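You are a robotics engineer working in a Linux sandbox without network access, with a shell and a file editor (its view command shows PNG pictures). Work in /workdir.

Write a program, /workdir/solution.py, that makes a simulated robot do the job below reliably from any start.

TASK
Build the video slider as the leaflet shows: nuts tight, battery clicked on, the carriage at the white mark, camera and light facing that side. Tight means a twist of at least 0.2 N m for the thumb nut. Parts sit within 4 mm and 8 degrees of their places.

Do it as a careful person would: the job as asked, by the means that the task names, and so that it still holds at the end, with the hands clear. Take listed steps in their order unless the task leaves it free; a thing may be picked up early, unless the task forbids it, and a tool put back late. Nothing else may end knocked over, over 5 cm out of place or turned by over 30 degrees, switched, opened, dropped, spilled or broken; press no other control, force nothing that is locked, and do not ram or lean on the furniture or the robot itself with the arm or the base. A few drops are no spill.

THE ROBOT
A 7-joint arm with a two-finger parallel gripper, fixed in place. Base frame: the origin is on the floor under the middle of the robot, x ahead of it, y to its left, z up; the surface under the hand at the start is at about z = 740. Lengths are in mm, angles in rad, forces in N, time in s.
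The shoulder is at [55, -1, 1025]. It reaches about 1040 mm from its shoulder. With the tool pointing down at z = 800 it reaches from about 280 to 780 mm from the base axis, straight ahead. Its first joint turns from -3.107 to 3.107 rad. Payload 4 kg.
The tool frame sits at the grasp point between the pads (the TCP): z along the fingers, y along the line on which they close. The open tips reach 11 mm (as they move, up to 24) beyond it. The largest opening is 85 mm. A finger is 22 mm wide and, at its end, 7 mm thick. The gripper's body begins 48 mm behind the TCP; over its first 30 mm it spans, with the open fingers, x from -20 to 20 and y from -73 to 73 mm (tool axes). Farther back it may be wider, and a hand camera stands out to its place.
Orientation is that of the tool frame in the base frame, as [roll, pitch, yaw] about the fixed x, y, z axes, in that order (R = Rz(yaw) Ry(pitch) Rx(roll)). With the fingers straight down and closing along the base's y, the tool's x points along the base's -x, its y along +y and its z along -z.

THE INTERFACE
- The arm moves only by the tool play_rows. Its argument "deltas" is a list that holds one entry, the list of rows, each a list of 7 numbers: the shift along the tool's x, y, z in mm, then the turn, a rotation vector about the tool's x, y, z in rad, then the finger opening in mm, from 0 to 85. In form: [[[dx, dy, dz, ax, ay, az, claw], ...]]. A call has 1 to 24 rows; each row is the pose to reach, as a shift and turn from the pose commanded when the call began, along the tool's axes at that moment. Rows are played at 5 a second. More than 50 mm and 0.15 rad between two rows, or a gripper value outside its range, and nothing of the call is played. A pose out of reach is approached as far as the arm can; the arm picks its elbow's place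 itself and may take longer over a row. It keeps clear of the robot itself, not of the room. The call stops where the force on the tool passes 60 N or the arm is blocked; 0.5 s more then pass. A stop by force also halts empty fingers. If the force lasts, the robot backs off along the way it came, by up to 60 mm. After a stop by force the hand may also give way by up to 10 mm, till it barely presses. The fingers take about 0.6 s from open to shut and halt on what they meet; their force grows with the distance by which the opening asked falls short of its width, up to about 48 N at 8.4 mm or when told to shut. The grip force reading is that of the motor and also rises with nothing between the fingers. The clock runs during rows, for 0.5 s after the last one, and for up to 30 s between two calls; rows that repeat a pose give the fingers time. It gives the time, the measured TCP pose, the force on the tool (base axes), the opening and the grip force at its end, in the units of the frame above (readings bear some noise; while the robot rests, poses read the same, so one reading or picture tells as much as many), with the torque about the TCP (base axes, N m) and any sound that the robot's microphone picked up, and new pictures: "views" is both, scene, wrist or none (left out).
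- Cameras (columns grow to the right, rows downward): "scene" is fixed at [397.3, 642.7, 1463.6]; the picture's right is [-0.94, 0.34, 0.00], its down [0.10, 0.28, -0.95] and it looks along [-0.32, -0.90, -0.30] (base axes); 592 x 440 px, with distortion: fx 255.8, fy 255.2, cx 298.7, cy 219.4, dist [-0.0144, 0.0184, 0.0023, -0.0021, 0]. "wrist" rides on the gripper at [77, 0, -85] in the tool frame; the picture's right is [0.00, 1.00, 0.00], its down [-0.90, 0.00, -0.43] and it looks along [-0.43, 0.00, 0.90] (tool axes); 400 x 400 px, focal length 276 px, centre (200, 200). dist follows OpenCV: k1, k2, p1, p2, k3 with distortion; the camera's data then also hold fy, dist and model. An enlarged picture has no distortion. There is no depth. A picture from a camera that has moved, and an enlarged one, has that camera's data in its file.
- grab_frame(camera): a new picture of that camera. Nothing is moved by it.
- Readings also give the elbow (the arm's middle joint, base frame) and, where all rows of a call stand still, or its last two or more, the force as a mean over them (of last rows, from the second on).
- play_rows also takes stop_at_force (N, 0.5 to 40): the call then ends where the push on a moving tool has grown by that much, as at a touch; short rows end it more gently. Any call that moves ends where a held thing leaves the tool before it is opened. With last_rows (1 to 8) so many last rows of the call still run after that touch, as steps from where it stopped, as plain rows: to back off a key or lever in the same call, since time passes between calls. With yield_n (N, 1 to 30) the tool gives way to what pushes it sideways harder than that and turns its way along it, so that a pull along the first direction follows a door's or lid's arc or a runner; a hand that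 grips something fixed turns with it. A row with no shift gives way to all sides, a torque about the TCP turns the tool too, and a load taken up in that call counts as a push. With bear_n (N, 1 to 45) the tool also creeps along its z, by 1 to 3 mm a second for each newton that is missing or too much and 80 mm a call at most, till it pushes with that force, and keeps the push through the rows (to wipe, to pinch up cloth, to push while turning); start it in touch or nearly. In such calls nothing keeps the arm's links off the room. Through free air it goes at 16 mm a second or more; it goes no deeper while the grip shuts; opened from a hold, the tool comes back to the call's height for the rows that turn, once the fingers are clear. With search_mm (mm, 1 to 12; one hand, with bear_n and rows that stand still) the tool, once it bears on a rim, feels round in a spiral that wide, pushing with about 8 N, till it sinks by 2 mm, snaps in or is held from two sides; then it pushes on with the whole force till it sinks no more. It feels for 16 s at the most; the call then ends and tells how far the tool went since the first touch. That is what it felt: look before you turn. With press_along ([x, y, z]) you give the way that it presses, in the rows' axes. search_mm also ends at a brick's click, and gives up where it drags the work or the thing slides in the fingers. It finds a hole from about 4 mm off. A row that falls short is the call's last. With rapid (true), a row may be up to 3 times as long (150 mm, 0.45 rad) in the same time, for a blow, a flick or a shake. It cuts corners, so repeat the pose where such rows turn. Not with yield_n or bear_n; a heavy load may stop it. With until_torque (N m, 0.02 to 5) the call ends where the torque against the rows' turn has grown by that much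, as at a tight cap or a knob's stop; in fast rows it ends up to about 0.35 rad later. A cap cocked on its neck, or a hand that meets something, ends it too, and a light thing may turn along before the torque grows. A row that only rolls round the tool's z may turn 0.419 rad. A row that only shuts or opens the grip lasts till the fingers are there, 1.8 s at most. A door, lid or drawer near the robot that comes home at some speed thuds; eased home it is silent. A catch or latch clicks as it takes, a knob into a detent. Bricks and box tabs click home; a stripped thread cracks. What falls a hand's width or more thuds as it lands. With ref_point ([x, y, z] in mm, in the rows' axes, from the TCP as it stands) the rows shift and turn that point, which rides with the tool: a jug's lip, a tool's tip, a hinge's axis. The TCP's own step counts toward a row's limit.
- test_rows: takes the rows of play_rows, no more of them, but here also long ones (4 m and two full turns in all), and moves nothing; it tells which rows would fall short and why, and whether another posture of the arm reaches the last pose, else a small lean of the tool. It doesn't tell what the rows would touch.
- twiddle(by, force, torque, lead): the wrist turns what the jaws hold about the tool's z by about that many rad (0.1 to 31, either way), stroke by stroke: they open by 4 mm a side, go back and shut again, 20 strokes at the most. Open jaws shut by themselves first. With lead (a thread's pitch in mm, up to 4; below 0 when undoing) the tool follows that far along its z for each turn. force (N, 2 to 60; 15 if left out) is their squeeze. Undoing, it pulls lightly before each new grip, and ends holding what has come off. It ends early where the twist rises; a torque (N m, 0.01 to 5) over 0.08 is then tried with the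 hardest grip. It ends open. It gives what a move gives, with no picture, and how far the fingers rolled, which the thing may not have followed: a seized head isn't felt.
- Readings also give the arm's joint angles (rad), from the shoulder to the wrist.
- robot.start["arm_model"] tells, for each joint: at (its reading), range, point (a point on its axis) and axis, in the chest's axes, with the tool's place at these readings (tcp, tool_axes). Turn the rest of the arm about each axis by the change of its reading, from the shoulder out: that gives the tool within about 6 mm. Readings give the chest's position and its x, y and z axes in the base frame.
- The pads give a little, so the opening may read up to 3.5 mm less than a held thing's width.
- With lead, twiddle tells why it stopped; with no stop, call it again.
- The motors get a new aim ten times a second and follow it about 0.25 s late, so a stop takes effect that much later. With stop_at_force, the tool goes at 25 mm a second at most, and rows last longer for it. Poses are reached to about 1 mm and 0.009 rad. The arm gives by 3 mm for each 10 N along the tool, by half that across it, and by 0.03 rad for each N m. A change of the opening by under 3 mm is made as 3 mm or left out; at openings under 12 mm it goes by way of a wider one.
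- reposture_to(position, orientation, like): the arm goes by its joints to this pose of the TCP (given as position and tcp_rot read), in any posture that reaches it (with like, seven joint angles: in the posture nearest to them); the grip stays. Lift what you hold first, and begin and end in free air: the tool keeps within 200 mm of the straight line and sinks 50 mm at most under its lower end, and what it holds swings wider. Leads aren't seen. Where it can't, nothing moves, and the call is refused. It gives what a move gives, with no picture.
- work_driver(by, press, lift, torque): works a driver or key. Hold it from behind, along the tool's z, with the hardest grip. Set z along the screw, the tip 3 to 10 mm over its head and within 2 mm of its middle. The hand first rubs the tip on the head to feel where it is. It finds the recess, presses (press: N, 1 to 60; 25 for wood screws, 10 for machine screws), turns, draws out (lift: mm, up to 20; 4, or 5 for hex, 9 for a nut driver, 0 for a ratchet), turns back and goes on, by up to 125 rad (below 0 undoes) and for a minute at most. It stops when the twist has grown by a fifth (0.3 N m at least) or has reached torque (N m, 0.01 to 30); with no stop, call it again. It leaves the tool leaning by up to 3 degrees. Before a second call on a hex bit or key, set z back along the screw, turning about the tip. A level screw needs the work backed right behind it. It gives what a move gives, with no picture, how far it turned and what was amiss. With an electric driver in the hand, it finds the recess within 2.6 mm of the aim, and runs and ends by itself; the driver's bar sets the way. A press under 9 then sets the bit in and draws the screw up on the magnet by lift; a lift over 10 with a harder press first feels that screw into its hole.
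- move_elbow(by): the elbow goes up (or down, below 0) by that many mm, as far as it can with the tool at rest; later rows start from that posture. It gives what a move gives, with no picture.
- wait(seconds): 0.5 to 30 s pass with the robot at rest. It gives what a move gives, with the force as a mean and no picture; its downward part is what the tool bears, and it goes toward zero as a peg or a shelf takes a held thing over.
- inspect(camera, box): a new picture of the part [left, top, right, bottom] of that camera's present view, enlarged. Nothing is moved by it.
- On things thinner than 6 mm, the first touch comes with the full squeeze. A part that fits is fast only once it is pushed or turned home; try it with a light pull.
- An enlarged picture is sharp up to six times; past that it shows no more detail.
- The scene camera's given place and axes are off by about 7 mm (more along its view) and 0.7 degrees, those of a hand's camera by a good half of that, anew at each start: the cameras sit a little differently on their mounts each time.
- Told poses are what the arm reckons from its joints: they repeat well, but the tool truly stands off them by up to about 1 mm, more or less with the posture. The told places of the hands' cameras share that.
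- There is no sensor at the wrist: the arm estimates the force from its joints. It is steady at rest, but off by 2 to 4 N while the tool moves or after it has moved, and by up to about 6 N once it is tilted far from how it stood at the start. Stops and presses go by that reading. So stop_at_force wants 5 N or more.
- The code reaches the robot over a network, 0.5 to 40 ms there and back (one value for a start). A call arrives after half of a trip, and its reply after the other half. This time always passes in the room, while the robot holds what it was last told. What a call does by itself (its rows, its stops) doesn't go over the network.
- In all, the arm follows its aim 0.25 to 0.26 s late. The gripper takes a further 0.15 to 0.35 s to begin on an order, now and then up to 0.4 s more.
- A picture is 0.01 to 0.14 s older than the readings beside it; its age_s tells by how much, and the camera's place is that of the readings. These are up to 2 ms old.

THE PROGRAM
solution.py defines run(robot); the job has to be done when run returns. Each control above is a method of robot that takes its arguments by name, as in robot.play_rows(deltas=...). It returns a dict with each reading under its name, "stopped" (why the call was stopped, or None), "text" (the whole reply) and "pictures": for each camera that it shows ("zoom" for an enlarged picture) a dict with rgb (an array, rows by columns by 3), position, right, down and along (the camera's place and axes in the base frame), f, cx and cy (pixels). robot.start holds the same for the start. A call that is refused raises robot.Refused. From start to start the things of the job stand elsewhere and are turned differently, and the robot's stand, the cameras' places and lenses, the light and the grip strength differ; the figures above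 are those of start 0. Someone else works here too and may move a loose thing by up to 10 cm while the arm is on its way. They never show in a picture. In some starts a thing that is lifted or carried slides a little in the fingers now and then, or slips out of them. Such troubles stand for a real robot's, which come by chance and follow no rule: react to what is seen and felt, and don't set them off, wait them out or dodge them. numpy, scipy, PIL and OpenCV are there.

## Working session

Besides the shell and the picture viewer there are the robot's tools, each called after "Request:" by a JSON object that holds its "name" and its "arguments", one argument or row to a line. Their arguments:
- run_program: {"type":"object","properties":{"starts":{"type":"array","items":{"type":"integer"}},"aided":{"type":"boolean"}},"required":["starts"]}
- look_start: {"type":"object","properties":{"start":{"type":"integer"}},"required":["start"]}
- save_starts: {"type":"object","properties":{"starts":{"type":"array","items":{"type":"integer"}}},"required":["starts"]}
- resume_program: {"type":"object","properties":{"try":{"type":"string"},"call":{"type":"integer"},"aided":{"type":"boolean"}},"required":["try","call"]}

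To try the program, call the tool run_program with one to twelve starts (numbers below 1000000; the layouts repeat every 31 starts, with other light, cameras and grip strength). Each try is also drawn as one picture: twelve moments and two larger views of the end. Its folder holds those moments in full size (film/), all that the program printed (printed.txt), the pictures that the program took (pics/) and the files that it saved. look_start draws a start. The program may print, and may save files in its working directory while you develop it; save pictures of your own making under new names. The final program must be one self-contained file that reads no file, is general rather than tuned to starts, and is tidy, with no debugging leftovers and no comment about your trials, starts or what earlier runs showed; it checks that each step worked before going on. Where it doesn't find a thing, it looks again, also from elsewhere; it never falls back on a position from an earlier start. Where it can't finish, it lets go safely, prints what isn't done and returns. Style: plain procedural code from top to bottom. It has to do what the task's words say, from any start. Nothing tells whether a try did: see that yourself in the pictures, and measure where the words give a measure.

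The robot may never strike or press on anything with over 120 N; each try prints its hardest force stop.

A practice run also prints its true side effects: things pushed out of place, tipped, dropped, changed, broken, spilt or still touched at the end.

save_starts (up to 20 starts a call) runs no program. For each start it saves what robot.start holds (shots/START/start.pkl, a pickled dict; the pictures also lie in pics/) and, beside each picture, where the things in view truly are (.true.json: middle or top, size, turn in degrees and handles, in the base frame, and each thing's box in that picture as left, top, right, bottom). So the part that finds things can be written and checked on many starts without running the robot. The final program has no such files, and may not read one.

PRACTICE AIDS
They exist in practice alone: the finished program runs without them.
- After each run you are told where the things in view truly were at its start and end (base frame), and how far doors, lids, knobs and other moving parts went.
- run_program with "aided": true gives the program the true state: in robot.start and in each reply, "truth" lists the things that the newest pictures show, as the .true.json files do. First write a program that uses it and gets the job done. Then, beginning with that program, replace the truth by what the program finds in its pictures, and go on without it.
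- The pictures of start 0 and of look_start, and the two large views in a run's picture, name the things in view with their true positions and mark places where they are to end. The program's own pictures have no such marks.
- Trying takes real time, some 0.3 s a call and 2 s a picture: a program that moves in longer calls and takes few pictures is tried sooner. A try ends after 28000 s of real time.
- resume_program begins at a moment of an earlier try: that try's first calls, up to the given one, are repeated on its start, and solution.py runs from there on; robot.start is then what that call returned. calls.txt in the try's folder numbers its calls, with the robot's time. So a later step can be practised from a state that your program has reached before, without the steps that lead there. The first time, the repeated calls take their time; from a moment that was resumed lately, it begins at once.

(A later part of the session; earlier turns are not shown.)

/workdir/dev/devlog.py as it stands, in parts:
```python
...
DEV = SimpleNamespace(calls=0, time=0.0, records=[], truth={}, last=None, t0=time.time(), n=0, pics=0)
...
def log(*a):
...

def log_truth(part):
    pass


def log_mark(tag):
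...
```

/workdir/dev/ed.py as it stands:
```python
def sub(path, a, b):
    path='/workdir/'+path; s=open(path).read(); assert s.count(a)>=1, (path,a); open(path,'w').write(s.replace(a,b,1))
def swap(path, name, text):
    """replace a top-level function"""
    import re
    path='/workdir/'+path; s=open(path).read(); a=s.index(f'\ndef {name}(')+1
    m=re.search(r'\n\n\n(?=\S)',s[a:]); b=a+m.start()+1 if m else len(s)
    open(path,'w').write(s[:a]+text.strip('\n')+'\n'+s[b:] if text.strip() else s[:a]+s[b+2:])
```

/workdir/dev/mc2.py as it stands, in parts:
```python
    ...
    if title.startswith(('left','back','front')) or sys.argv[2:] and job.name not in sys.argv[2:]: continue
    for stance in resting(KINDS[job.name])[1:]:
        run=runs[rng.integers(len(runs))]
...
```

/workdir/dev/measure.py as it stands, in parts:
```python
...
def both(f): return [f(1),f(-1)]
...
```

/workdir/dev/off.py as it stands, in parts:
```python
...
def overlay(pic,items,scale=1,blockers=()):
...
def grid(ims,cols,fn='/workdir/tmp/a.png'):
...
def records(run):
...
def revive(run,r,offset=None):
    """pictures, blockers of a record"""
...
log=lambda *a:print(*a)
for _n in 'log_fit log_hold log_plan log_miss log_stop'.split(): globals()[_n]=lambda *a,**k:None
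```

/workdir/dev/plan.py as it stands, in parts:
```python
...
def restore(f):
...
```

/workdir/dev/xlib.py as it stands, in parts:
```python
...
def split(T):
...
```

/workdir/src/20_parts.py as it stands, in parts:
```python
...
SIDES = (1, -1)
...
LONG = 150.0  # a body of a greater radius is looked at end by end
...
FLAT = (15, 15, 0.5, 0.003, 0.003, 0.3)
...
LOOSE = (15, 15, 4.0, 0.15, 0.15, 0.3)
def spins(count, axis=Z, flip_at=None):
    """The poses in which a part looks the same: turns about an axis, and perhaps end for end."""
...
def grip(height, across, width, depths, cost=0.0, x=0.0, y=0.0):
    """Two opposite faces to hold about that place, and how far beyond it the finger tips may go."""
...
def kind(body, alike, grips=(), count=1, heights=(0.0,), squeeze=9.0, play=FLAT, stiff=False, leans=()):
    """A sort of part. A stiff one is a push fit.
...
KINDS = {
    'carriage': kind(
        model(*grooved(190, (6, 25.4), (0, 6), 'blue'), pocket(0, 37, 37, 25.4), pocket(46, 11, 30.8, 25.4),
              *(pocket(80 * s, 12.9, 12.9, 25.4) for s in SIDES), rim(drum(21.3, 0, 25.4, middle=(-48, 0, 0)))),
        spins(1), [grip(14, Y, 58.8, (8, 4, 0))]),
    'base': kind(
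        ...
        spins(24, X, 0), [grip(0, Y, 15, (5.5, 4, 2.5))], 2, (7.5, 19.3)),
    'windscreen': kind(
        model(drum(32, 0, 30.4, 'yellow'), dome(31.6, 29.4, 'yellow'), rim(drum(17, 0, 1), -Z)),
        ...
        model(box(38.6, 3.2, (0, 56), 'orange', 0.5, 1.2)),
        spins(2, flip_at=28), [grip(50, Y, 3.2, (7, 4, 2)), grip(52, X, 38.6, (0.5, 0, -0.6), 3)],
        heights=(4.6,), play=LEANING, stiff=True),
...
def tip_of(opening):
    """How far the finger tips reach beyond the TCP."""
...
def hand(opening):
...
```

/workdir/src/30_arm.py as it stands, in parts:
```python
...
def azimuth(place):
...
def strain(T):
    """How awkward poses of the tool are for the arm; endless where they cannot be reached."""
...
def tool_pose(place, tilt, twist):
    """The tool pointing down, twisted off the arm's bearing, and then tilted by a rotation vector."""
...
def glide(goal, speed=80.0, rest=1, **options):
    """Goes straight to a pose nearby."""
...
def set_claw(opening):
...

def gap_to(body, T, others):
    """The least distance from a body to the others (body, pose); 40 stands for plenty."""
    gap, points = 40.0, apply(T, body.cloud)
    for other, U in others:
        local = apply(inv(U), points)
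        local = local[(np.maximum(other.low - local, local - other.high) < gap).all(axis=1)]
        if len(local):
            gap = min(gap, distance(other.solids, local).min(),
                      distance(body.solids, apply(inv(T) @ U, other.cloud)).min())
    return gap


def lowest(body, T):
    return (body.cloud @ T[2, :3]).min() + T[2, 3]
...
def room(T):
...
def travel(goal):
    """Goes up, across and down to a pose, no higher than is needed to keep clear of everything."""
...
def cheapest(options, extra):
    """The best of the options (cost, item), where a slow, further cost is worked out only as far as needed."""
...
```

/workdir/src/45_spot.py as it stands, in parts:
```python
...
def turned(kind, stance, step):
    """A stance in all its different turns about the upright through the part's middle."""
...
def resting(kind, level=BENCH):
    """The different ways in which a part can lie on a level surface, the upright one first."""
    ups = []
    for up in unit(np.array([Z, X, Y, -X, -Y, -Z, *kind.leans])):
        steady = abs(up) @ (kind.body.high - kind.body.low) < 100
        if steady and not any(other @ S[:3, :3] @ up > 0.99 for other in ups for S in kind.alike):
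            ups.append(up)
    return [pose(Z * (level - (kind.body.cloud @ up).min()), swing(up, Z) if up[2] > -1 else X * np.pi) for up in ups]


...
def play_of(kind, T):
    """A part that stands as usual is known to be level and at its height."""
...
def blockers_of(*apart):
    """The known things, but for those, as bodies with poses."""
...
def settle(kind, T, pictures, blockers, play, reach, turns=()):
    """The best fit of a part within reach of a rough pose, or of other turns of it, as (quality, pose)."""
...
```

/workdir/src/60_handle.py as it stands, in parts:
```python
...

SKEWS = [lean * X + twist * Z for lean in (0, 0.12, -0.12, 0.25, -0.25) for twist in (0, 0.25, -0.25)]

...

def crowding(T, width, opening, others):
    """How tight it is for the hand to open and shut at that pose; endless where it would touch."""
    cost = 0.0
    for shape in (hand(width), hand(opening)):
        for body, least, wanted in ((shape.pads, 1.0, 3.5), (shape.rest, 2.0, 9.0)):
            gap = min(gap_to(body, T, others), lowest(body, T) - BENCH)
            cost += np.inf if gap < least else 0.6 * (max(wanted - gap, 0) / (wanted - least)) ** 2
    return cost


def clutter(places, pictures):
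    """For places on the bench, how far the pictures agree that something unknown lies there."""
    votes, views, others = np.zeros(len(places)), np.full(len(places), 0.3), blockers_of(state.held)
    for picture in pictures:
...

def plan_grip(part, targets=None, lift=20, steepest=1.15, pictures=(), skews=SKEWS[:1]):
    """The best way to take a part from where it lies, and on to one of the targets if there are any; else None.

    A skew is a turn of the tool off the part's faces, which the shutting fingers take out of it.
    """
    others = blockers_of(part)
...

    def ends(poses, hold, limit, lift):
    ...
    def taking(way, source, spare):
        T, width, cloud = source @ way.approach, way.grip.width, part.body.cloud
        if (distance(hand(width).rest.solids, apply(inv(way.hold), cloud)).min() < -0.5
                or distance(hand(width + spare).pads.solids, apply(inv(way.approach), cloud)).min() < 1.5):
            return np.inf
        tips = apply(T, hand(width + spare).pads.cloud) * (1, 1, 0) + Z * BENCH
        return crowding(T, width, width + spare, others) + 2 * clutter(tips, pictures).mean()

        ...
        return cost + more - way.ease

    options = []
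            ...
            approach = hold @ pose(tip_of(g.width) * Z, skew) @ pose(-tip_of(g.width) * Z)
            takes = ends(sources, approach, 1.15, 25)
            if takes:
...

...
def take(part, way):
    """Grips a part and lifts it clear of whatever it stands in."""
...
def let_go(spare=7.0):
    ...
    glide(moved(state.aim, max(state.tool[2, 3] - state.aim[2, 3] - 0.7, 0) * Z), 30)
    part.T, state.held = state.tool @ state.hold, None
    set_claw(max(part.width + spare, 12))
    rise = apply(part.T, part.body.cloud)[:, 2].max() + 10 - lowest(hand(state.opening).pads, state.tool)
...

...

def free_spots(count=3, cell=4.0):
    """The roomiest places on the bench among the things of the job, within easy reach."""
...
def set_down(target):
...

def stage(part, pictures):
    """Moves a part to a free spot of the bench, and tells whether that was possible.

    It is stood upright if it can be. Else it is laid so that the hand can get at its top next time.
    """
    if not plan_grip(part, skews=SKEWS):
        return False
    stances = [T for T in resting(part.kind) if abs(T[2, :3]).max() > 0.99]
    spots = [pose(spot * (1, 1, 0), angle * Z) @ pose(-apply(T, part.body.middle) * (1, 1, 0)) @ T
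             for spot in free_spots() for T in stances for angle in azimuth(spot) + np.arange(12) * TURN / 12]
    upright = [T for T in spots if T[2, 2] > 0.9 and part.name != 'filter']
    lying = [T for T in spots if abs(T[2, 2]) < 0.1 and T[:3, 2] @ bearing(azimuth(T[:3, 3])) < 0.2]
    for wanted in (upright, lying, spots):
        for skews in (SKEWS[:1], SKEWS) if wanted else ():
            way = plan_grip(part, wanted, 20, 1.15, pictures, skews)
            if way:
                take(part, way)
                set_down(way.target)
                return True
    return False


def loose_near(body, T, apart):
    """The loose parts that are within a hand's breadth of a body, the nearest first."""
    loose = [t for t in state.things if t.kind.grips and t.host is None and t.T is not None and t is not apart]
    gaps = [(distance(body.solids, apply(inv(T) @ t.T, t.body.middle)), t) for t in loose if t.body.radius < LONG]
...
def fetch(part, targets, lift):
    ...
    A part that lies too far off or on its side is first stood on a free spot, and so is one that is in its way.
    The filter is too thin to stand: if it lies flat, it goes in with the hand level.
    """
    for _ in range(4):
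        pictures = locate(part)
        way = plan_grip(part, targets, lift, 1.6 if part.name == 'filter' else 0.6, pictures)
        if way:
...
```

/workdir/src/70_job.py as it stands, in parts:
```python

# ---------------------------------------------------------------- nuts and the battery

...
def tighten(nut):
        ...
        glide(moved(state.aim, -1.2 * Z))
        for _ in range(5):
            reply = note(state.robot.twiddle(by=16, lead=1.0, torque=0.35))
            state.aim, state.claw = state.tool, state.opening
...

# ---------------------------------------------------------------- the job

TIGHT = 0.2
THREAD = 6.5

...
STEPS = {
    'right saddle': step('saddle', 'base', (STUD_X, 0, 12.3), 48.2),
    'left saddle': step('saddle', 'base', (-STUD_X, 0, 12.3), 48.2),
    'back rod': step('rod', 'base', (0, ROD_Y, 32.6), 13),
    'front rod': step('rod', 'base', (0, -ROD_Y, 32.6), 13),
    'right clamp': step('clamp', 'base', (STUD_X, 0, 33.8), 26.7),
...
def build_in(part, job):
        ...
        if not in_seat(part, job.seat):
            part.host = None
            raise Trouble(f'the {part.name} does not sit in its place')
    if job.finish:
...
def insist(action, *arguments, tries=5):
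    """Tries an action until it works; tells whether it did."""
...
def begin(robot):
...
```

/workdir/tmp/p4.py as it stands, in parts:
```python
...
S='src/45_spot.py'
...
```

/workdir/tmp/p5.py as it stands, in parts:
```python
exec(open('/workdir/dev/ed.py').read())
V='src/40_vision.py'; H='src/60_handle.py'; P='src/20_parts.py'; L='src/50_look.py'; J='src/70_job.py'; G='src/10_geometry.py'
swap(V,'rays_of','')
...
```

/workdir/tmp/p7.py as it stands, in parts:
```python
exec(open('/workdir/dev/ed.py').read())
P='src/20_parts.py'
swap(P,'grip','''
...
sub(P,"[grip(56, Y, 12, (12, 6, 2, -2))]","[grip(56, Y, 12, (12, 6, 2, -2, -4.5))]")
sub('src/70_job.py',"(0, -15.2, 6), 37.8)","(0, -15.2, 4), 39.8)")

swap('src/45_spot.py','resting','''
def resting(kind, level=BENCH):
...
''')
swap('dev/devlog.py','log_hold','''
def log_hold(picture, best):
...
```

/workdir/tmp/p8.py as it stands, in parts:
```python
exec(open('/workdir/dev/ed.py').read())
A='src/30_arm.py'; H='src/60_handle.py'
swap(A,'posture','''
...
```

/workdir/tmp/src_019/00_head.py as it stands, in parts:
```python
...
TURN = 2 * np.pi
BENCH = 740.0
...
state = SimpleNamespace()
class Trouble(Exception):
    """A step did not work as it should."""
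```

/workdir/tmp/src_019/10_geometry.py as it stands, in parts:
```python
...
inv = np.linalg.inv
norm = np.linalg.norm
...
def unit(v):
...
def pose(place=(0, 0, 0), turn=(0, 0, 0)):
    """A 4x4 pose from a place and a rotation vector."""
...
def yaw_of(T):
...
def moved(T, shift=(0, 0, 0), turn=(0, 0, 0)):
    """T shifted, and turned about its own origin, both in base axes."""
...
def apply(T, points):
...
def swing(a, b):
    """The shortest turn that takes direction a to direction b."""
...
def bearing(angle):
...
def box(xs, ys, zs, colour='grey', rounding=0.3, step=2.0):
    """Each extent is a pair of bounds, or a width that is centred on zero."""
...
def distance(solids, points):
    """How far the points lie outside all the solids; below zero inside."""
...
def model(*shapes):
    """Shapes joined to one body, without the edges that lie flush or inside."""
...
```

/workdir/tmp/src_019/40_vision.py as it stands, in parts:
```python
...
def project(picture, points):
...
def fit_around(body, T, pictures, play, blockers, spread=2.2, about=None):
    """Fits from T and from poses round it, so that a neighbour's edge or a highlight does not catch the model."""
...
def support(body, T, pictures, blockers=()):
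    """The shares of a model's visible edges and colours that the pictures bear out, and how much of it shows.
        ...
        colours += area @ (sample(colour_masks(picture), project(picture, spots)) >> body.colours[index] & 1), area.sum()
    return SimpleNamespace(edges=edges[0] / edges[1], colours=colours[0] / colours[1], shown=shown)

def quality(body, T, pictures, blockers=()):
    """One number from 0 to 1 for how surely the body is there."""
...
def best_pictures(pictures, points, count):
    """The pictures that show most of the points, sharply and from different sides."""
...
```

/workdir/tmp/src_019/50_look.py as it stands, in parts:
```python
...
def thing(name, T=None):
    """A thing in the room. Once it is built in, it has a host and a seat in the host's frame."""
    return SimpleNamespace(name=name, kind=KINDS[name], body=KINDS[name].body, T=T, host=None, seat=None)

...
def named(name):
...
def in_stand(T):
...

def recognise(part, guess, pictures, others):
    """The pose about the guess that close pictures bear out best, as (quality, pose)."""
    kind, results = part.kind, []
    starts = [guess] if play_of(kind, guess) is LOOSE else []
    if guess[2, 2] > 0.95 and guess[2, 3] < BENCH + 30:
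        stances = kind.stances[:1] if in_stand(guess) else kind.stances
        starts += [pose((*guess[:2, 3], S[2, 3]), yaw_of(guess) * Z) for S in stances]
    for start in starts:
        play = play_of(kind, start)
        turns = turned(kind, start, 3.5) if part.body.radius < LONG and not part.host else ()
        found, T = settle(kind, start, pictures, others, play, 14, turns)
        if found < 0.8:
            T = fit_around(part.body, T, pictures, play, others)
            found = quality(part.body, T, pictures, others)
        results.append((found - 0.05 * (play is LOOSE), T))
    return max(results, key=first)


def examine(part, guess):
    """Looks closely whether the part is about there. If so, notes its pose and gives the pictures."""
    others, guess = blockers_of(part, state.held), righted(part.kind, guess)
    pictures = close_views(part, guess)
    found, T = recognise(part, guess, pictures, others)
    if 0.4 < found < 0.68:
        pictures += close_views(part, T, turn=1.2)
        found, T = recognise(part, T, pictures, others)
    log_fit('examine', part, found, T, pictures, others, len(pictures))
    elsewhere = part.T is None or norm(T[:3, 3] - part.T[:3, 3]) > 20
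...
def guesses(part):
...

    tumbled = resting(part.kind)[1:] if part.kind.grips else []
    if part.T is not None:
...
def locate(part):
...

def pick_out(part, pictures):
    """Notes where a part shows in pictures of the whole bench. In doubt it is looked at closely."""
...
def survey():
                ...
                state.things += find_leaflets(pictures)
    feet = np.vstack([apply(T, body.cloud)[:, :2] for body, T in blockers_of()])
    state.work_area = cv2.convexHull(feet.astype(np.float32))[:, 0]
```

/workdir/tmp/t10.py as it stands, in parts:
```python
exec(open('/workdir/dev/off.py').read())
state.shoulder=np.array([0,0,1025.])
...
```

```bash
cd /workdir && cat > tmp/p9.py <<'E'
exec(open('/workdir/dev/ed.py').read())
A='src/30_arm.py'; H='src/60_handle.py'
swap(H,'crowding','''
def crowding(T, width, opening, others):
    """How tight it is for the hand to open and shut at that pose; endless where it would touch."""
    cost = 0.0
    for shape in (hand(width), hand(opening)):
        for body, least, wanted in ((shape.pads, 1.0, 3.5), (shape.rest, 2.0, 9.0)):
            gap = lowest(body, T) - BENCH
            gap = gap if gap < least else min(gap, gap_to(body, T, others))
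            if gap < least:
                return np.inf
            cost += 0.6 * (max(wanted - gap, 0) / (wanted - least)) ** 2
    return cost
''')
swap(A,'gap_to','''
def gap_to(body, T, others):
    """The least distance from a body to the others (body, pose); 40 stands for plenty."""
    gap, points, middle = 40.0, apply(T, body.cloud), apply(T, body.middle)
    for other, U in others:
        if norm(apply(U, other.middle) - middle) < body.radius + other.radius + gap:
            local = (points - U[:3, 3]) @ U[:3, :3]
            local = local[(np.maximum(other.low - local, local - other.high) < gap).all(axis=1)]
            if len(local):
                gap = min(gap, distance(other.solids, local).min(),
                          distance(body.solids, apply(inv(T) @ U, other.cloud)).min())
    return gap
''')
sub(H,'''        if (distance(hand(width).rest.solids, apply(inv(way.hold), cloud)).min() < -0.5
''','''        cost = crowding(T, width, width + spare, others)
        if (cost == np.inf or distance(hand(width).rest.solids, apply(inv(way.hold), cloud)).min() < -0.5
''')
sub(H,"return crowding(T, width, width + spare, others) + 2 * clutter","return cost + 2 * clutter")
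swap(H,'stage','''
def stage(part, pictures):
    """Moves a part to a free spot of the bench, and tells whether that was possible.

    It is stood upright if it can be. Else it is laid across the arm's bearing, where the hand can lean farthest.
    """
    def placed(stances, angles):
        return [pose(spot * (1, 1, 0), (azimuth(spot) + a) * Z) @ pose(-apply(T, part.body.middle) * (1, 1, 0)) @ T
                for spot in spots for T in stances for a in angles]

    if not plan_grip(part, skews=SKEWS):
        return False
    spots, stances = free_spots(), [T for T in resting(part.kind) if abs(T[2, :3]).max() > 0.99]
    upright = placed([T for T in stances if T[2, 2] > 0.9], np.arange(12) * TURN / 12)
    square = placed(stances, np.arange(4) * TURN / 4)
    lying = [T for T in square if abs(T[:3, 2] @ bearing(azimuth(T[:3, 3]) + TURN / 4)) > 0.9]
    for skews in (SKEWS[:1], SKEWS):
        for wanted in (upright, lying, square):
            way = plan_grip(part, wanted, 20, 1.15, pictures, skews) if wanted else None
            if way:
                take(part, way)
                set_down(way.target)
                return True
    return False
''')
sub(H,"def free_spots(count=3,","def free_spots(count=4,")
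sub(H,"    for _ in range(4):\n        pictures = locate(part)","    for _ in range(5):\n        pictures = locate(part)")
sub('src/45_spot.py',"        steady = abs(up) @ (kind.body.high - kind.body.low) < 100\n","        steady = abs(up) @ size < min(100, 8 * size.min())\n")
sub('src/45_spot.py',"    ups = []\n","    ups, size = [], kind.body.high - kind.body.low\n")
sub('src/50_look.py',"tumbled = resting(part.kind)[1:] if part.kind.grips else []","tumbled = [T for T in resting(part.kind) if part.kind.grips and T[2, 2] < 0.9]")
sub('dev/mc2.py',"resting(KINDS[job.name])[1:]","[T for T in resting(KINDS[job.name]) if T[2,2]<.9]")
E
python3 tmp/p9.py
OMP_NUM_THREADS=1 timeout 560 python3 dev/mc2.py 1 saddle clamp nut level riser > tmp/o1.txt 2>&1 &
OMP_NUM_THREADS=1 timeout 560 python3 dev/mc2.py 1 drive post camera light microphone battery filter windscreen > tmp/o2.txt 2>&1; wait; cat tmp/o1.txt tmp/o2.txt
```

```text
ok saddle [1. 0. 0.] gap 11 r 577 ['sad w59 0.26>0.26', 'sad w59 0.92>0.65', 'sad w59 0.00>0.00'] 5s
ok saddle [0. 1. 0.] gap 11 r 614 ['sad w24 0.13>0.13', 'sad w24 0.92>0.65', 'sad w24 0.00>0.00', 'sad w59 0.00>0.00'] 10s
ok saddle [ 0.  0. -1.] gap 20 r 585 ['sad w59 0.65>0.92', 'sad w59 0.00>0.00', 'sad w59 0.65>0.92', 'sad w59 0.00>0.00'] 5s
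ok clamp [1. 0. 0.] gap 12 r 481 ['cla w59 0.13>0.13', 'cla w59 0.00>0.00', 'cla w59 0.92>0.65', 'cla w59 0.00>0.00'] 6s
ok clamp [0. 1. 0.] gap 7 r 619 ['cla w24 0.00>0.00', 'cla w24 0.92>0.65', 'cla w59 0.00>0.00'] 4s
ok clamp [ 0.  0. -1.] gap 9 r 527 ['cla w59 0.13>0.13', 'cla w59 0.65>0.92', 'cla w59 0.92>0.65', 'cla w59 0.00>0.00'] 7s
FAIL nut [1. 0. 0.] gap 22 r 633 ['nut w26 0.00>0.00', 'nut w26 0.00>0.00', 'nut w26 0.00>0.00', 'nut w26 0.00>0.00', 'nut w26 0.00>0.00'] 10s
ok nut [ 0.  0. -1.] gap 40 r 709 ['nut w26 0.65>0.92', 'nut w26 0.92>0.65', 'nut w26 0.00>0.00'] 4s
ok nut [-0.7  0.   0.7] gap 24 r 684 ['nut w26 0.30>0.52'] 0s
ok level [1. 0. 0.] gap 17 r 535 ['lev w20 0.26>0.00', 'lev w20 0.79>0.79', 'lev w20 0.00>0.00'] 16s
ok level [ 0.  0. -1.] gap 40 r 541 ['lev w20 0.92>0.65', 'lev w20 0.65>0.92', 'lev w20 0.00>0.00'] 6s
ok riser [1. 0. 0.] gap 10 r 618 ['ris w36 0.00>0.00', 'ris w36 0.52>1.05', 'ris w36 0.00>0.00'] 9s
ok riser [ 0.  0. -1.] gap 18 r 661 ['ris w36 0.00>0.00', 'ris w36 0.92>0.65', 'ris w36 0.00>0.00', 'ris w36 0.65>0.92', 'ris w36 0.00>0.00'] 4s
ok riser [ 0.6  0.  -0.8] gap 40 r 485 ['ris w36 0.46>0.52', 'ris w36 1.05>0.52'] 1s
ok drive [1. 0. 0.] gap 23 r 635 ['dri w30 0.52>1.05', 'dri w30 0.00>0.03'] 2s
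ok drive [0. 1. 0.] gap 40 r 558 ['dri w10 0.65>0.92', 'dri w30 0.00>0.03'] 2s
ok post [1. 0. 0.] gap 19 r 593 ['pos w12 0.00>0.00', 'pos w12 0.52>1.05', 'pos w12 0.00>0.00'] 2s
ok camera [1. 0. 0.] gap 27 r 659 ['cam w49 0.52>1.05', 'cam w58 0.13>0.16'] 1s
ok camera [0. 1. 0.] gap 6 r 580 ['cam w58 0.13>0.13', 'cam w58 0.65>0.92', 'cam w58 0.00>0.00'] 3s
ok camera [-1.  0.  0.] gap 25 r 619 ['cam w49 0.00>0.00', 'cam w49 0.79>0.79', 'cam w58 0.00>0.00'] 2s
ok camera [ 0. -1.  0.] gap 16 r 586 ['cam w58 0.52>1.05', 'cam w58 0.00>0.00'] 1s
ok camera [ 0.  0. -1.] gap 6 r 638 ['cam w58 0.52>1.05', 'cam w58 0.79>0.79', 'cam w58 0.00>0.03'] 2s
ok camera [ 0.7  0.8 -0. ] gap 20 r 715 ['cam w44 0.19>0.52', 'cam w58 0.79>0.79', 'cam w58 0.00>0.00'] 2s
ok camera [-0.7  0.8 -0. ] gap 9 r 698 ['cam w44 0.32>0.39', 'cam w58 0.79>0.79', 'cam w58 0.00>0.00'] 2s
ok light [1. 0. 0.] gap 28 r 692 ['lig w44 0.13>0.13', 'lig w34 1.05>0.52'] 5s
ok light [0. 1. 0.] gap 31 r 633 ['lig w46 0.00>0.00', 'lig w46 0.52>1.05', 'lig w46 0.00>0.03'] 2s
ok light [-1.  0.  0.] gap 40 r 607 ['lig w34 0.79>0.79', 'lig w46 0.13>0.11'] 2s
ok light [ 0. -1.  0.] gap 33 r 619 ['lig w46 0.13>0.13', 'lig w46 0.79>0.79', 'lig w46 0.00>0.00'] 2s
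ok light [ 0.  0. -1.] gap 40 r 695 ['lig w46 0.52>1.05', 'lig w46 0.79>0.79', 'lig w46 0.13>0.13'] 2s
ok microphone [1. 0. 0.] gap 40 r 620 ['mic w16 0.26>0.26', 'mic w16 1.05>0.52'] 3s
ok microphone [ 0.  0. -1.] gap 40 r 719 ['mic w16 0.65>0.65', 'mic w16 0.79>0.82', 'mic w16 1.05>0.52'] 97s
ok battery [1. 0. 0.] gap 24 r 552 ['bat w26 0.00>0.00', 'bat w26 1.05>0.52'] 1s
ok battery [0. 1. 0.] gap 19 r 484 ['bat w44 0.00>0.00', 'bat w44 1.05>0.52'] 2s
FAIL filter [0. 1. 0.] gap 17 r 499 ['fil w39 0.00>0.00s', 'fil w39 0.00>0.00', 'fil w39 0.00>0.00', 'fil w39 0.00>0.00', 'fil w39 0.00>0.00'] 10s
ok windscreen [1. 0. 0.] gap 38 r 646 ['win w32 0.52>1.05', 'win w32 0.00>0.00'] 1s
ok windscreen [ 0.  0. -1.] gap 40 r 679 ['win w32 0.92>0.65', 'win w32 0.58>1.05', 'win w32 0.00>0.03'] 2s
```

```bash
cd /workdir && grep -n 'examine rod' runs/019_start17/log.txt | head; python3 dev/show.py 19:17 $(grep 'examine rod' runs/019_start17/log.txt | awk '{print substr($3,4)}' | head -2 | paste -sd,) 4 0.8 raw
```

```text
19:#107 179s fit12 examine rod q 0.75 [358 -165.3 747.3] 4 [-0 0.71 0.33]
21:#119 215s fit13 examine rod q 0.73 [378.3 -273.8 758.9] 4 [-1.71 0.16 -0.06]
67:#189 407s fit27 examine rod q 0.80 [357.7 -166 747] 4 [-0.3 0.03 -0.01]
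78:#228 502s fit31 examine rod q 0.75 [378.3 -273.8 759.1] 4 [-1.65 0.22 0.13]
```

View /workdir/tmp/a.png

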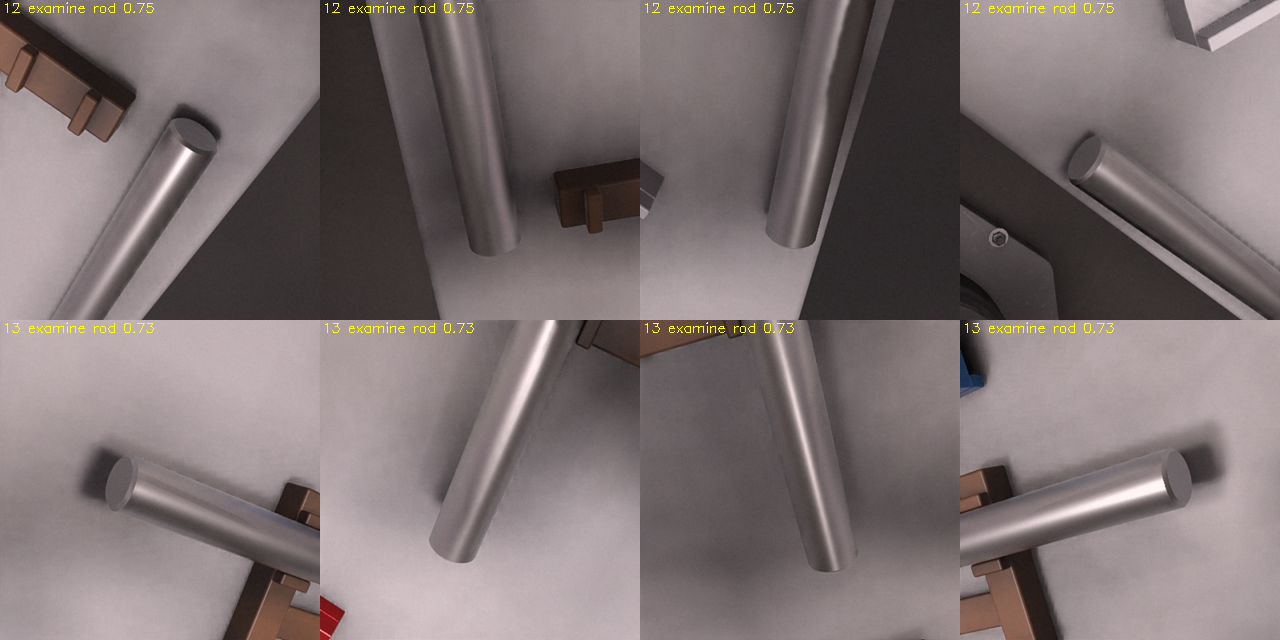

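View /workdir/runs/019_start19/film.png

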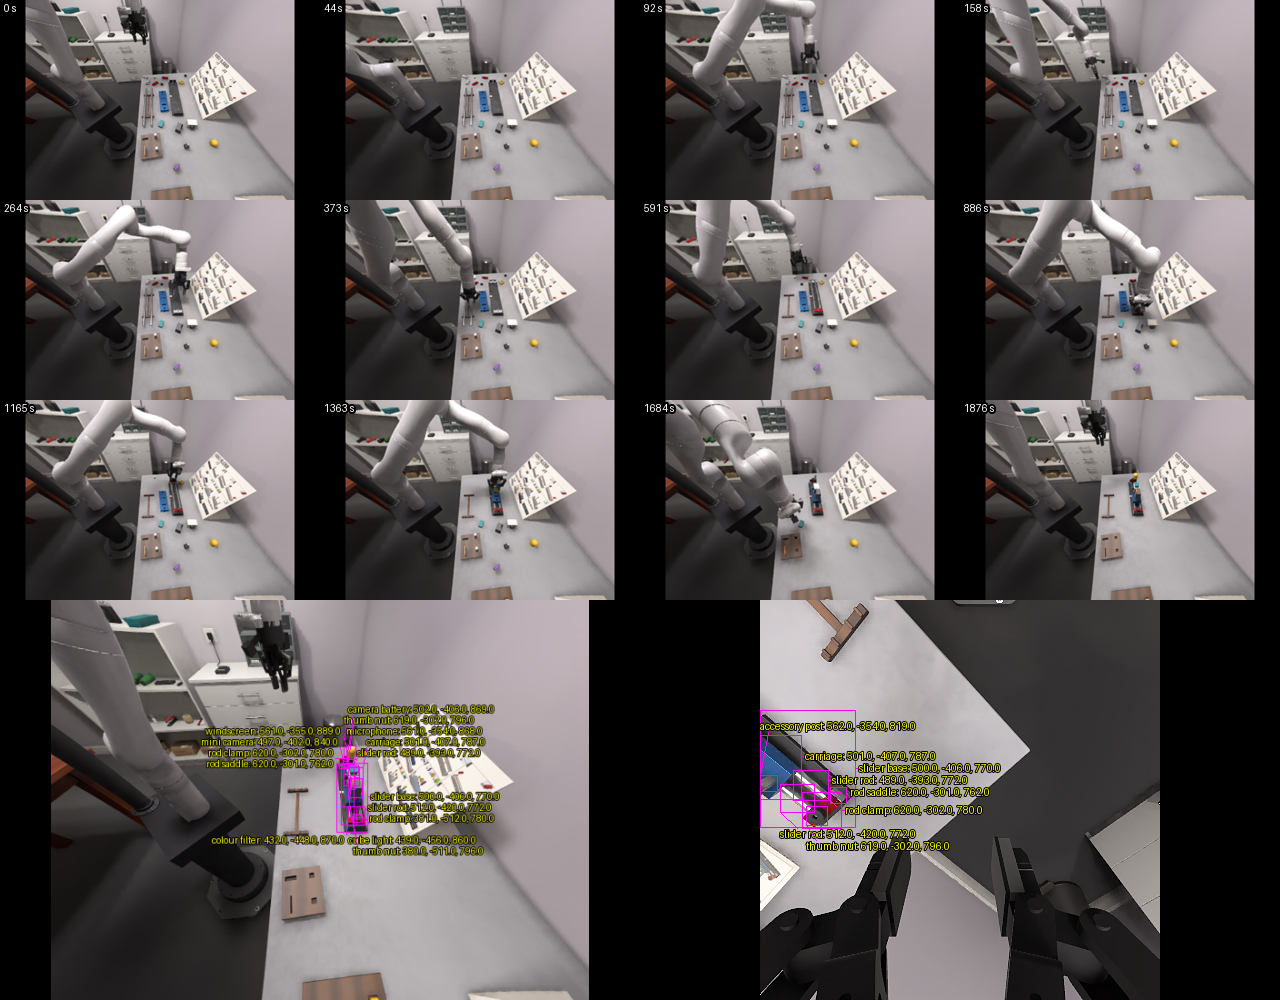

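```bash
cd /workdir && cat > tmp/p10.py <<'E'
exec(open('/workdir/dev/ed.py').read())
P='src/20_parts.py'
sub(P,"""    'windscreen': kind(""","""    'rack': kind(
        model(box(184, 12, (0, 6), 'wood', step=4), *(box((92 * s, 108 * s), 90, (0, 12), 'wood', 1) for s in SIDES),
              *(box((92 * s, 108 * s), (y - 2, y + 2), (12, 20), 'wood', 1) for s in SIDES for y in (-34, -13, 13, 34))),
        spins(2)),
    'windscreen': kind(""")
sub(P,"grip(52, X, 38.6, (0.5, 0, -0.6), 3)],","grip(28, X, 38.6, (0.5,), 3), grip(32, X, 38.6, (-17.9,), 3)],")
E
python3 tmp/p10.py; cat > tmp/t11.py <<'E'
__name__='x'
exec(open('/workdir/dev/plan.py').read())
ims=[]
for run in sorted(glob.glob('/workdir/runs/019_*')):
    fs=sorted(glob.glob(run+'/state_*.pkl'),key=lambda f:int(f.split('_')[-1][:-4])); restore(fs[0]); state.centre=state.things[1].T[:3,3]
    r=[r for r in records(run).values() if r['tag']=='overview'][0]; pics,_=revive(run,r); k=KINDS['rack']; t=time.time()
    f=spot(k,k.stances,whole_bench,pics,blockers_of(),8)
    print(run[-7:],[(round(q,2),T[:2,3].round()) for q,T in f[:3]],[(inv(f[0][1])@t.T)[:3,3].round(1) for t in named('rod')],round(time.time()-t))
    T=f[0][1]; p=best_pictures(pics,apply(T,k.body.cloud[k.body.cloud[:,0]>80]),1)[0]
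    im=overlay(p,[(k.body,T)],2,blockers_of()); c=(project(p,apply(T,np.array([[85,0,5.]])))[0]*2).astype(int); c=np.clip(c,160,640)
    ims.append(im[c[1]-160:c[1]+160,c[0]-160:c[0]+160])
grid(ims,4)
E
OMP_NUM_THREADS=1 python3 tmp/t11.py
```

```text
start12 [(np.float64(0.0), array([ 772., -661.])), (np.float64(0.0), array([ 728., -683.]))] [array([-28.1, 617.3,  19.2]), array([-36.5, 664.5,  19.1])] 9
start15 [(np.float64(0.04), array([ -33., -769.]))] [array([  78.9, -462.5,   18.4]), array([ 126.8, -462.9,   18.2])] 9Traceback (most recent call last):
  File "/workdir/tmp/t11.py", line 8, in <module>
    print(run[-7:],[(round(q,2),T[:2,3].round()) for q,T in f[:3]],[(inv(f[0][1])@t.T)[:3,3].round(1) for t in named('rod')],round(time.time()-t))
                                                                         ~^^^
IndexError: list index out of range
```

View /workdir/tmp/a.png

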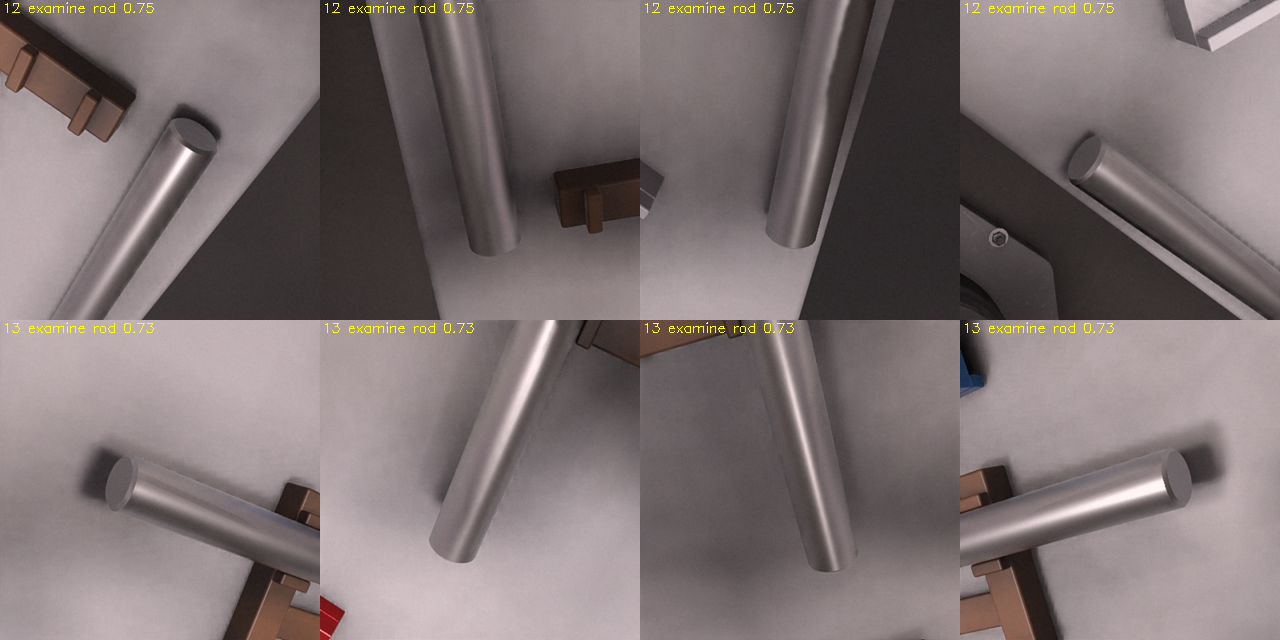

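```bash
cd /workdir && cat > tmp/p11.py <<'E'
exec(open('/workdir/dev/ed.py').read())
P='src/20_parts.py'; L='src/50_look.py'
sub(P,"""for y in (-34, -13, 13, 34))),
        spins(2)),""","""for y in (-34, -13, 13, 34))),
        spins(2), count=0),""")
sub(L,"def pick_out(",'''def find_rack(pictures):
    """The rack lies under one rod or both."""
    rough = [pose((*t.T[:2, 3], BENCH), yaw_of(t.T) * Z) @ pose(23.5 * s * Y)
             for t in named('rod') if t.T is not None for s in SIDES]
    found, T = max([(0, None)] + [settle(KINDS['rack'], T, pictures, blockers_of(), FLAT, 12) for T in rough], key=first)
    log('rack', found)
    return [thing('rack', T)] if found > 0.3 else []


def pick_out(''')
sub(L,"""    feet = np.vstack(""","""    state.things += find_rack(pictures)
    feet = np.vstack(""")
E
python3 tmp/p11.py; sed -i 's/f=spot(k,k.stances,whole_bench,pics,blockers_of(),8)/f=[(0,t.T) for t in find_rack(pics)]/' tmp/t11.py
OMP_NUM_THREADS=1 python3 tmp/t11.py
```

```text
rack 0.4901811671242733
start12 [(0, array([ 343., -184.]))] [array([ -2.2, -23.3,  19.2]), array([-2.3, 24.7, 19.1])] 4
rack 0.4608840758663505
start15 [(0, array([ 221., -371.]))] [array([  2.3, -24. ,  18.4]), array([ 2.6, 23.9, 18.2])] 4
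rack 0.498146684861426
start16 [(0, array([ 363., -325.]))] [array([  2.1, -23.1,  18.5]), array([ 1.8, 24.9, 18.2])] 4
rack 0.5126610355142415
start17 [(0, array([ 361., -257.]))] [array([62.7, 67.4,  7.2]), array([  0.5, -23.8,  18.8])] 4
rack 0.5003917765488382
start18 [(0, array([ 346., -211.]))] [array([-1.1, 24.3, 18.5]), array([ -1.2, -23.7,  18.7])] 4
rack 0.4841700578002569
start19 [(0, array([ 302., -304.]))] [array([  1. , -23.2,  19.1]), array([ 1. , 24.7, 19.1])] 4
rack 0.4345359436154448
start32 [(0, array([283., 252.]))] [array([-2.3, 23.8, 18.5]), array([ -2.6, -24. ,  18.7])] 4
rack 0.3980018466192936
start36 [(0, array([ 338., -324.]))] [array([ 0.2, 23.5, 18.5]), array([  0.1, -24. ,  18.7])] 4
```

View /workdir/tmp/a.png

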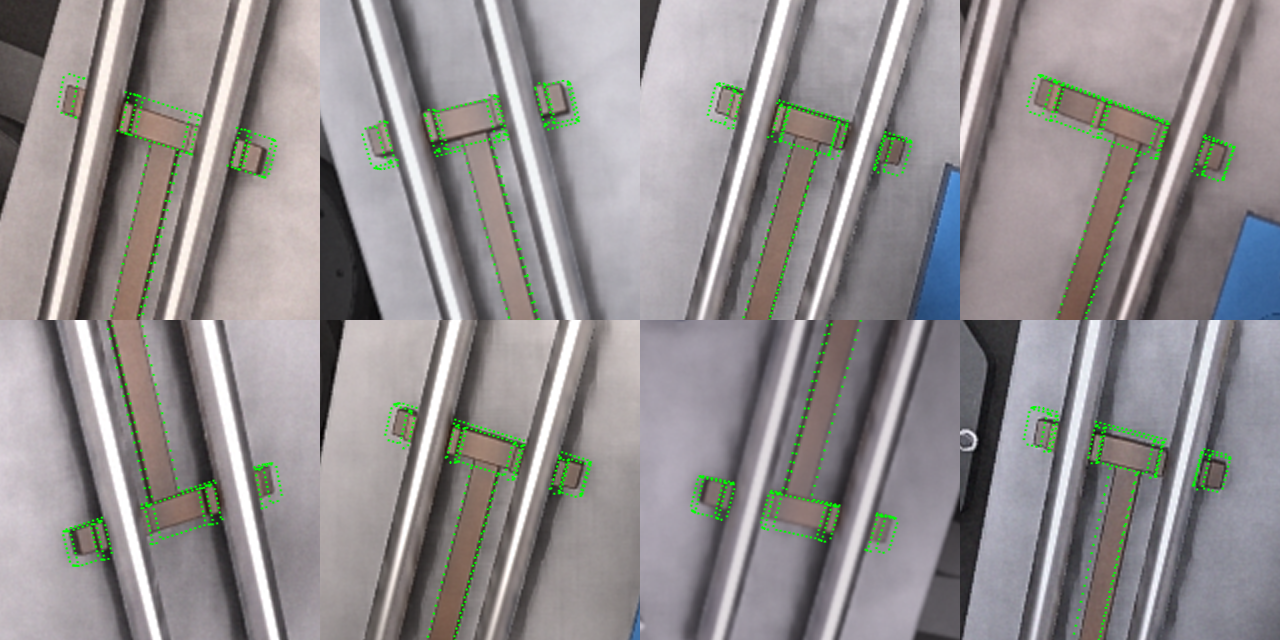

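```bash
cd /workdir && cat > tmp/p12.py <<'E'
exec(open('/workdir/dev/ed.py').read())
P='src/20_parts.py'; L='src/50_look.py'; V='src/40_vision.py'; J='src/70_job.py'; H='src/60_handle.py'
sub(P,"""box(184, 12, (0, 6), 'wood', step=4), *(box((92 * s, 108 * s), 90, (0, 12), 'wood', 1) for s in SIDES),
              *(box((92 * s, 108 * s), (y - 2, y + 2), (12, 20), 'wood', 1) for s in SIDES for y in (-34, -13, 13, 34))),""",
"""box(188, 12, (0, 6), 'wood', step=4), *(box((94 * s, 106 * s), 84, (0, 12), 'wood', 1) for s in SIDES),
              *(box((94 * s, 106 * s), (y, y + 4), (12, 20), 'wood', 1) for s in SIDES for y in (-36, -16, 12, 32))),""")
sub(V,"return SimpleNamespace(edges=edges[0] / edges[1], colours=","return SimpleNamespace(edges=edges[0] / edges[1], matched=edges[0], colours=")
sub(L,"T=T, host=None, seat=None)","T=T, host=None, seat=None, fell=False)")
swap(L,'recognise','''
def recognise(part, guess, pictures, others):
    """The pose about the guess that close pictures bear out best, as (quality, pose).

    A part that may have tumbled is tried on all its sides. Of poses that fit alike, the one that explains more wins.
    """
    kind, results = part.kind, []
    free = kind.grips and part.body.radius < LONG and not part.host
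    starts = [guess] if play_of(kind, guess) is LOOSE else []
    if free and (starts or part.fell):
        level = lowest(part.body, guess)
        starts += [moved(T, (apply(guess, part.body.middle) - apply(T, part.body.middle)) * (1, 1, 0))
                   for T in resting(kind, level if level > BENCH + 4 else BENCH)]
    if guess[2, 2] > 0.95 and guess[2, 3] < BENCH + 30:
        stances = kind.stances[:1] if in_stand(guess) else kind.stances
        starts += [pose((*guess[:2, 3], S[2, 3]), yaw_of(guess) * Z) for S in stances]
    for start in starts:
        play = play_of(kind, start)
        found, T = settle(kind, start, pictures, others, play, 14, turned(kind, start, 3.5) if free else ())
        if 0.15 < found < 0.8:
            T = fit_around(part.body, T, pictures, play, others)
            found = quality(part.body, T, pictures, others)
        found -= 0.05 * (play is LOOSE)
        results.append((found * support(part.body, T, pictures, others).matched ** 0.5, found, T))
    log_sides(results)
    return max(results, key=first)[1:]
''')
sub(J,"""        part.T, state.held = state.tool @ state.hold, None
        part.T = moved(part.T, (BENCH""","""        part.T, part.fell, state.held = state.tool @ state.hold, True, None
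        part.T = moved(part.T, (BENCH""")
sub(J,"""            part.host = None
            raise Trouble(f'the {part.name} does not sit""","""            part.host, part.fell = None, True
            raise Trouble(f'the {part.name} does not sit""")
sub(J,"""

# ---------------------------------------------------------------- the job
""",'''

def centre(carriage):
    """Pushes the carriage back to the white mark with the shut finger tips, if the work on it has shifted it."""
    locate(carriage.host)
    for _ in range(4):
        locate(carriage)
        offset = (inv(carriage.host.T) @ carriage.T)[0, 3]
        log('centre', offset)
        if abs(offset) < 1.8:
            return
        out = np.sign(offset) * bearing(yaw_of(carriage.T))
        end = carriage.T[:3, 3] + carriage.body.high[0] * out + 14 * Z
        pushes = [tool_pose(end, swing(Z, unit(Z + away * out - inward * bearing(azimuth(end)))),
                            yaw_of(carriage.T) - azimuth(end) + half) @ pose(-tip_of(0) * Z)
                  for away in (0.7, 0.9) for inward in (0, 0.3, 0.6) for half in (0, np.pi)]
        pushes = [moved(T, (8 - ((apply(T, hand(0).pads.cloud) - end) @ out).min()) * out) for T in pushes]
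        set_claw(0)
        ready = cheapest([(strain(T) + 4 * T[2, 1] ** 2, T) for T in pushes], lambda T: 0 if room(T) > 4 else np.inf)[1]
        if ready is None:
            break
        travel(ready)
        glide(moved(ready, -(abs(offset) + 8) * out), 10, stop_at_force=20)
        glide(ready, 30)
    raise Trouble('the carriage is off the white mark')


# ---------------------------------------------------------------- the job
''')
sub(J,"nuts and the battery","finishing touches")
swap(J,'run','''
def build():
    """Goes through the steps of the leaflet. Gives what is left undone."""
    if not state.things and not insist(survey, tries=2):
        return list(STEPS)
    state.built['base'] = named('base')[0]
    for number, (title, job) in enumerate(STEPS.items()):
        if title in state.built:
            continue
        log_mark(title)
        part = min((t for t in named(job.name) if t.host is None), key=lambda t: t.T is None)
        if not insist(build_in, part, job):
            return list(STEPS)[number:]
        state.built[title] = part
    log_mark('centre')
    return [] if insist(centre, state.built['carriage'], tries=2) else ['carriage at the white mark']


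def run(robot):
    begin(robot)
    undone = build()
    log_mark('end')
    insist(withdraw)
    print('Not done: ' + ', '.join(undone) + '.' if undone else 'The slider is built.')
''')
sub('dev/devlog.py','''def log_truth(part):
    pass
''','''def log_sides(results):
    if len(results) > 2: log('sides', *[x for s, q, T in sorted(results, key=first)[::-1][:5] for x in (round(s, 1), q, T[2, :3].round(1), '|')])
''')
sub('dev/off.py',"log_miss log_stop","log_miss log_stop log_sides")
sub(H,"""    The filter is too thin to stand: if it lies flat, it goes in with the hand level.
""","")
sub(H,"1.6 if part.name == 'filter' else 0.6, pictures)","0.6, pictures)")
E
python3 tmp/p12.py; OMP_NUM_THREADS=1 python3 tmp/t11.py | grep rack
for s in 1 2 3 4 5 6; do OMP_NUM_THREADS=1 timeout 100 python3 dev/mc2.py $s filter; done
```

```text
rack 0.7068050561925163
rack 0.6783547116787921
rack 0.7266249932980858
rack 0.7757010529485909
rack 0.7169975837491711
rack 0.7146464434383207
rack 0.6273444891441419
rack 0.5754382231534001
ok filter [0. 1. 0.] gap 23 r 550 ['fil w39 0.00>0.00', 'fil w39 1.05>0.55'] 1s
ok filter [0. 1. 0.] gap 40 r 492 ['fil w39 0.00>0.00', 'fil w39 1.05>0.52'] 1s
ok filter [0. 1. 0.] gap 36 r 455 ['fil w39 0.00>0.00', 'fil w39 1.05>0.52'] 1s
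FAIL filter [0. 1. 0.] gap 28 r 524 ['fil w39 0.00>0.00', 'fil w39 0.00>0.00', 'fil w39 0.00>0.00', 'fil w39 0.00>0.00', 'fil w39 0.00>0.00'] 5s
FAIL filter [0. 1. 0.] gap 19 r 525 ['fil w39 0.00>0.00', 'fil w39 0.00>0.00', 'fil w39 0.00>0.00', 'fil w39 0.00>0.00', 'fil w39 0.00>0.00'] 5s
ok filter [0. 1. 0.] gap 13 r 550 ['fil w39 1.05>0.55'] 0s
```

```bash
cd /workdir && cat > tmp/p13.py <<'E'
exec(open('/workdir/dev/ed.py').read())
P='src/20_parts.py'; H='src/60_handle.py'
sub(P,"grip(28, X, 38.6, (0.5,), 3), grip(32, X, 38.6, (-17.9,), 3)],","grip(28, X, 38.6, (0.5,), 3),\n                               grip(32, X, 38.6, (-17.9,), 3), grip(25.5, X, 38.6, (-25.1,), 3)],")
sub(H,"steepest=1.15","steepest=STEEPEST")
sub(H,"ends(sources, approach, 1.15, 25)","ends(sources, approach, STEEPEST, 25)")
sub(H,"plan_grip(part, wanted, 20, 1.15, pictures, skews)","plan_grip(part, wanted, pictures=pictures, skews=skews)")
sub(H,"SKEWS = [","STEEPEST = 1.2\nSKEWS = [")
E
python3 tmp/p13.py; for s in 4 5 7 8 9; do OMP_NUM_THREADS=1 timeout 100 python3 dev/mc2.py $s filter; done
cat > dev/e4.py <<'E'
def experiment(robot):
    """Lets parts fall on the way, to practise the recovery."""
    global play, set_in
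    begin(robot)
    rng = np.random.default_rng(int(abs(sum(robot.start['position'])) * 10) + SALT)
    chosen = set(rng.choice(list(STEPS), COUNT, replace=False, p=np.array([WEIGHT.get(j.name, 1.0) for j in STEPS.values()]) / sum(WEIGHT.get(j.name, 1.0) for j in STEPS.values())))
    real_play, real_set_in = play, set_in
    DEV.drop = DEV.armed = False

    def play(path, **options):
        if not DEV.armed or len(path) < 12:
            return real_play(path, **options)
        DEV.armed = False
        d = np.array([norm((T - path[0])[:2, 3]) for T in path])
        k = int(np.argmax(d > max(5, rng.uniform(0, 0.7) * d[-1])))
        real_play(path[:k])
        state.claw = min(85.0, state.held.width + 14.0)
        real_play([path[k]] * 4)
        log('DROPPED', state.held.name, (state.tool @ state.hold)[:3, 3].round())
        set_claw(0)
        raise Trouble('dropped ' + state.held.name)

    def set_in(*a):
        DEV.armed, DEV.drop = DEV.drop, False
        return real_set_in(*a)

    if not state.things: insist(survey, tries=2)
    state.built['base'] = named('base')[0]
    failed = []
    for title, job in STEPS.items():
        if title in state.built or job.host not in state.built: continue
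        log_mark(title)
        DEV.drop = title in chosen
        part = min((t for t in named(job.name) if t.host is None), key=lambda t: (t.T is None, t.fell))
        if insist(build_in, part, job, tries=3): state.built[title] = part
        else:
            failed.append(title)
            if job.name in ('saddle', 'rod'): break
    log_mark('centre')
    if 'carriage' in state.built: insist(centre, state.built['carriage'], tries=2)
    log_mark('end')
    insist(withdraw)
    print('failed', failed)
SALT, COUNT, WEIGHT = 0, 7, {'rod': 0.3, 'saddle': 0.5, 'clamp': 0.6, 'nut': 0.6, 'post': 0.6, 'filter': 2}
E
python3 dev/build.py exp=dev/e4.py && python3 dev/lint.py
```

```text
FAIL filter [0. 1. 0.] gap 28 r 524 ['fil w39 0.00>0.00', 'fil w39 0.00>0.00', 'fil w39 0.00>0.00', 'fil w39 0.00>0.00', 'fil w39 0.00>0.00'] 5s
FAIL filter [0. 1. 0.] gap 19 r 525 ['fil w39 0.00>0.00', 'fil w39 0.00>0.00', 'fil w39 0.00>0.00', 'fil w39 0.00>0.00', 'fil w39 0.00>0.00'] 5s
ok filter [0. 1. 0.] gap 9 r 455 ['fil w39 0.00>0.00', 'fil w39 1.05>0.52'] 1s
FAIL filter [0. 1. 0.] gap 30 r 499 ['fil w39 0.00>0.00', 'fil w39 0.00>0.00', 'fil w39 0.00>0.00', 'fil w39 0.00>0.00', 'fil w39 0.00>0.00'] 6s
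ok filter [0. 1. 0.] gap 32 r 599 ['fil w39 0.00>0.00', 'fil w39 1.05>0.55'] 1s
2118 lines
long 883 123
```

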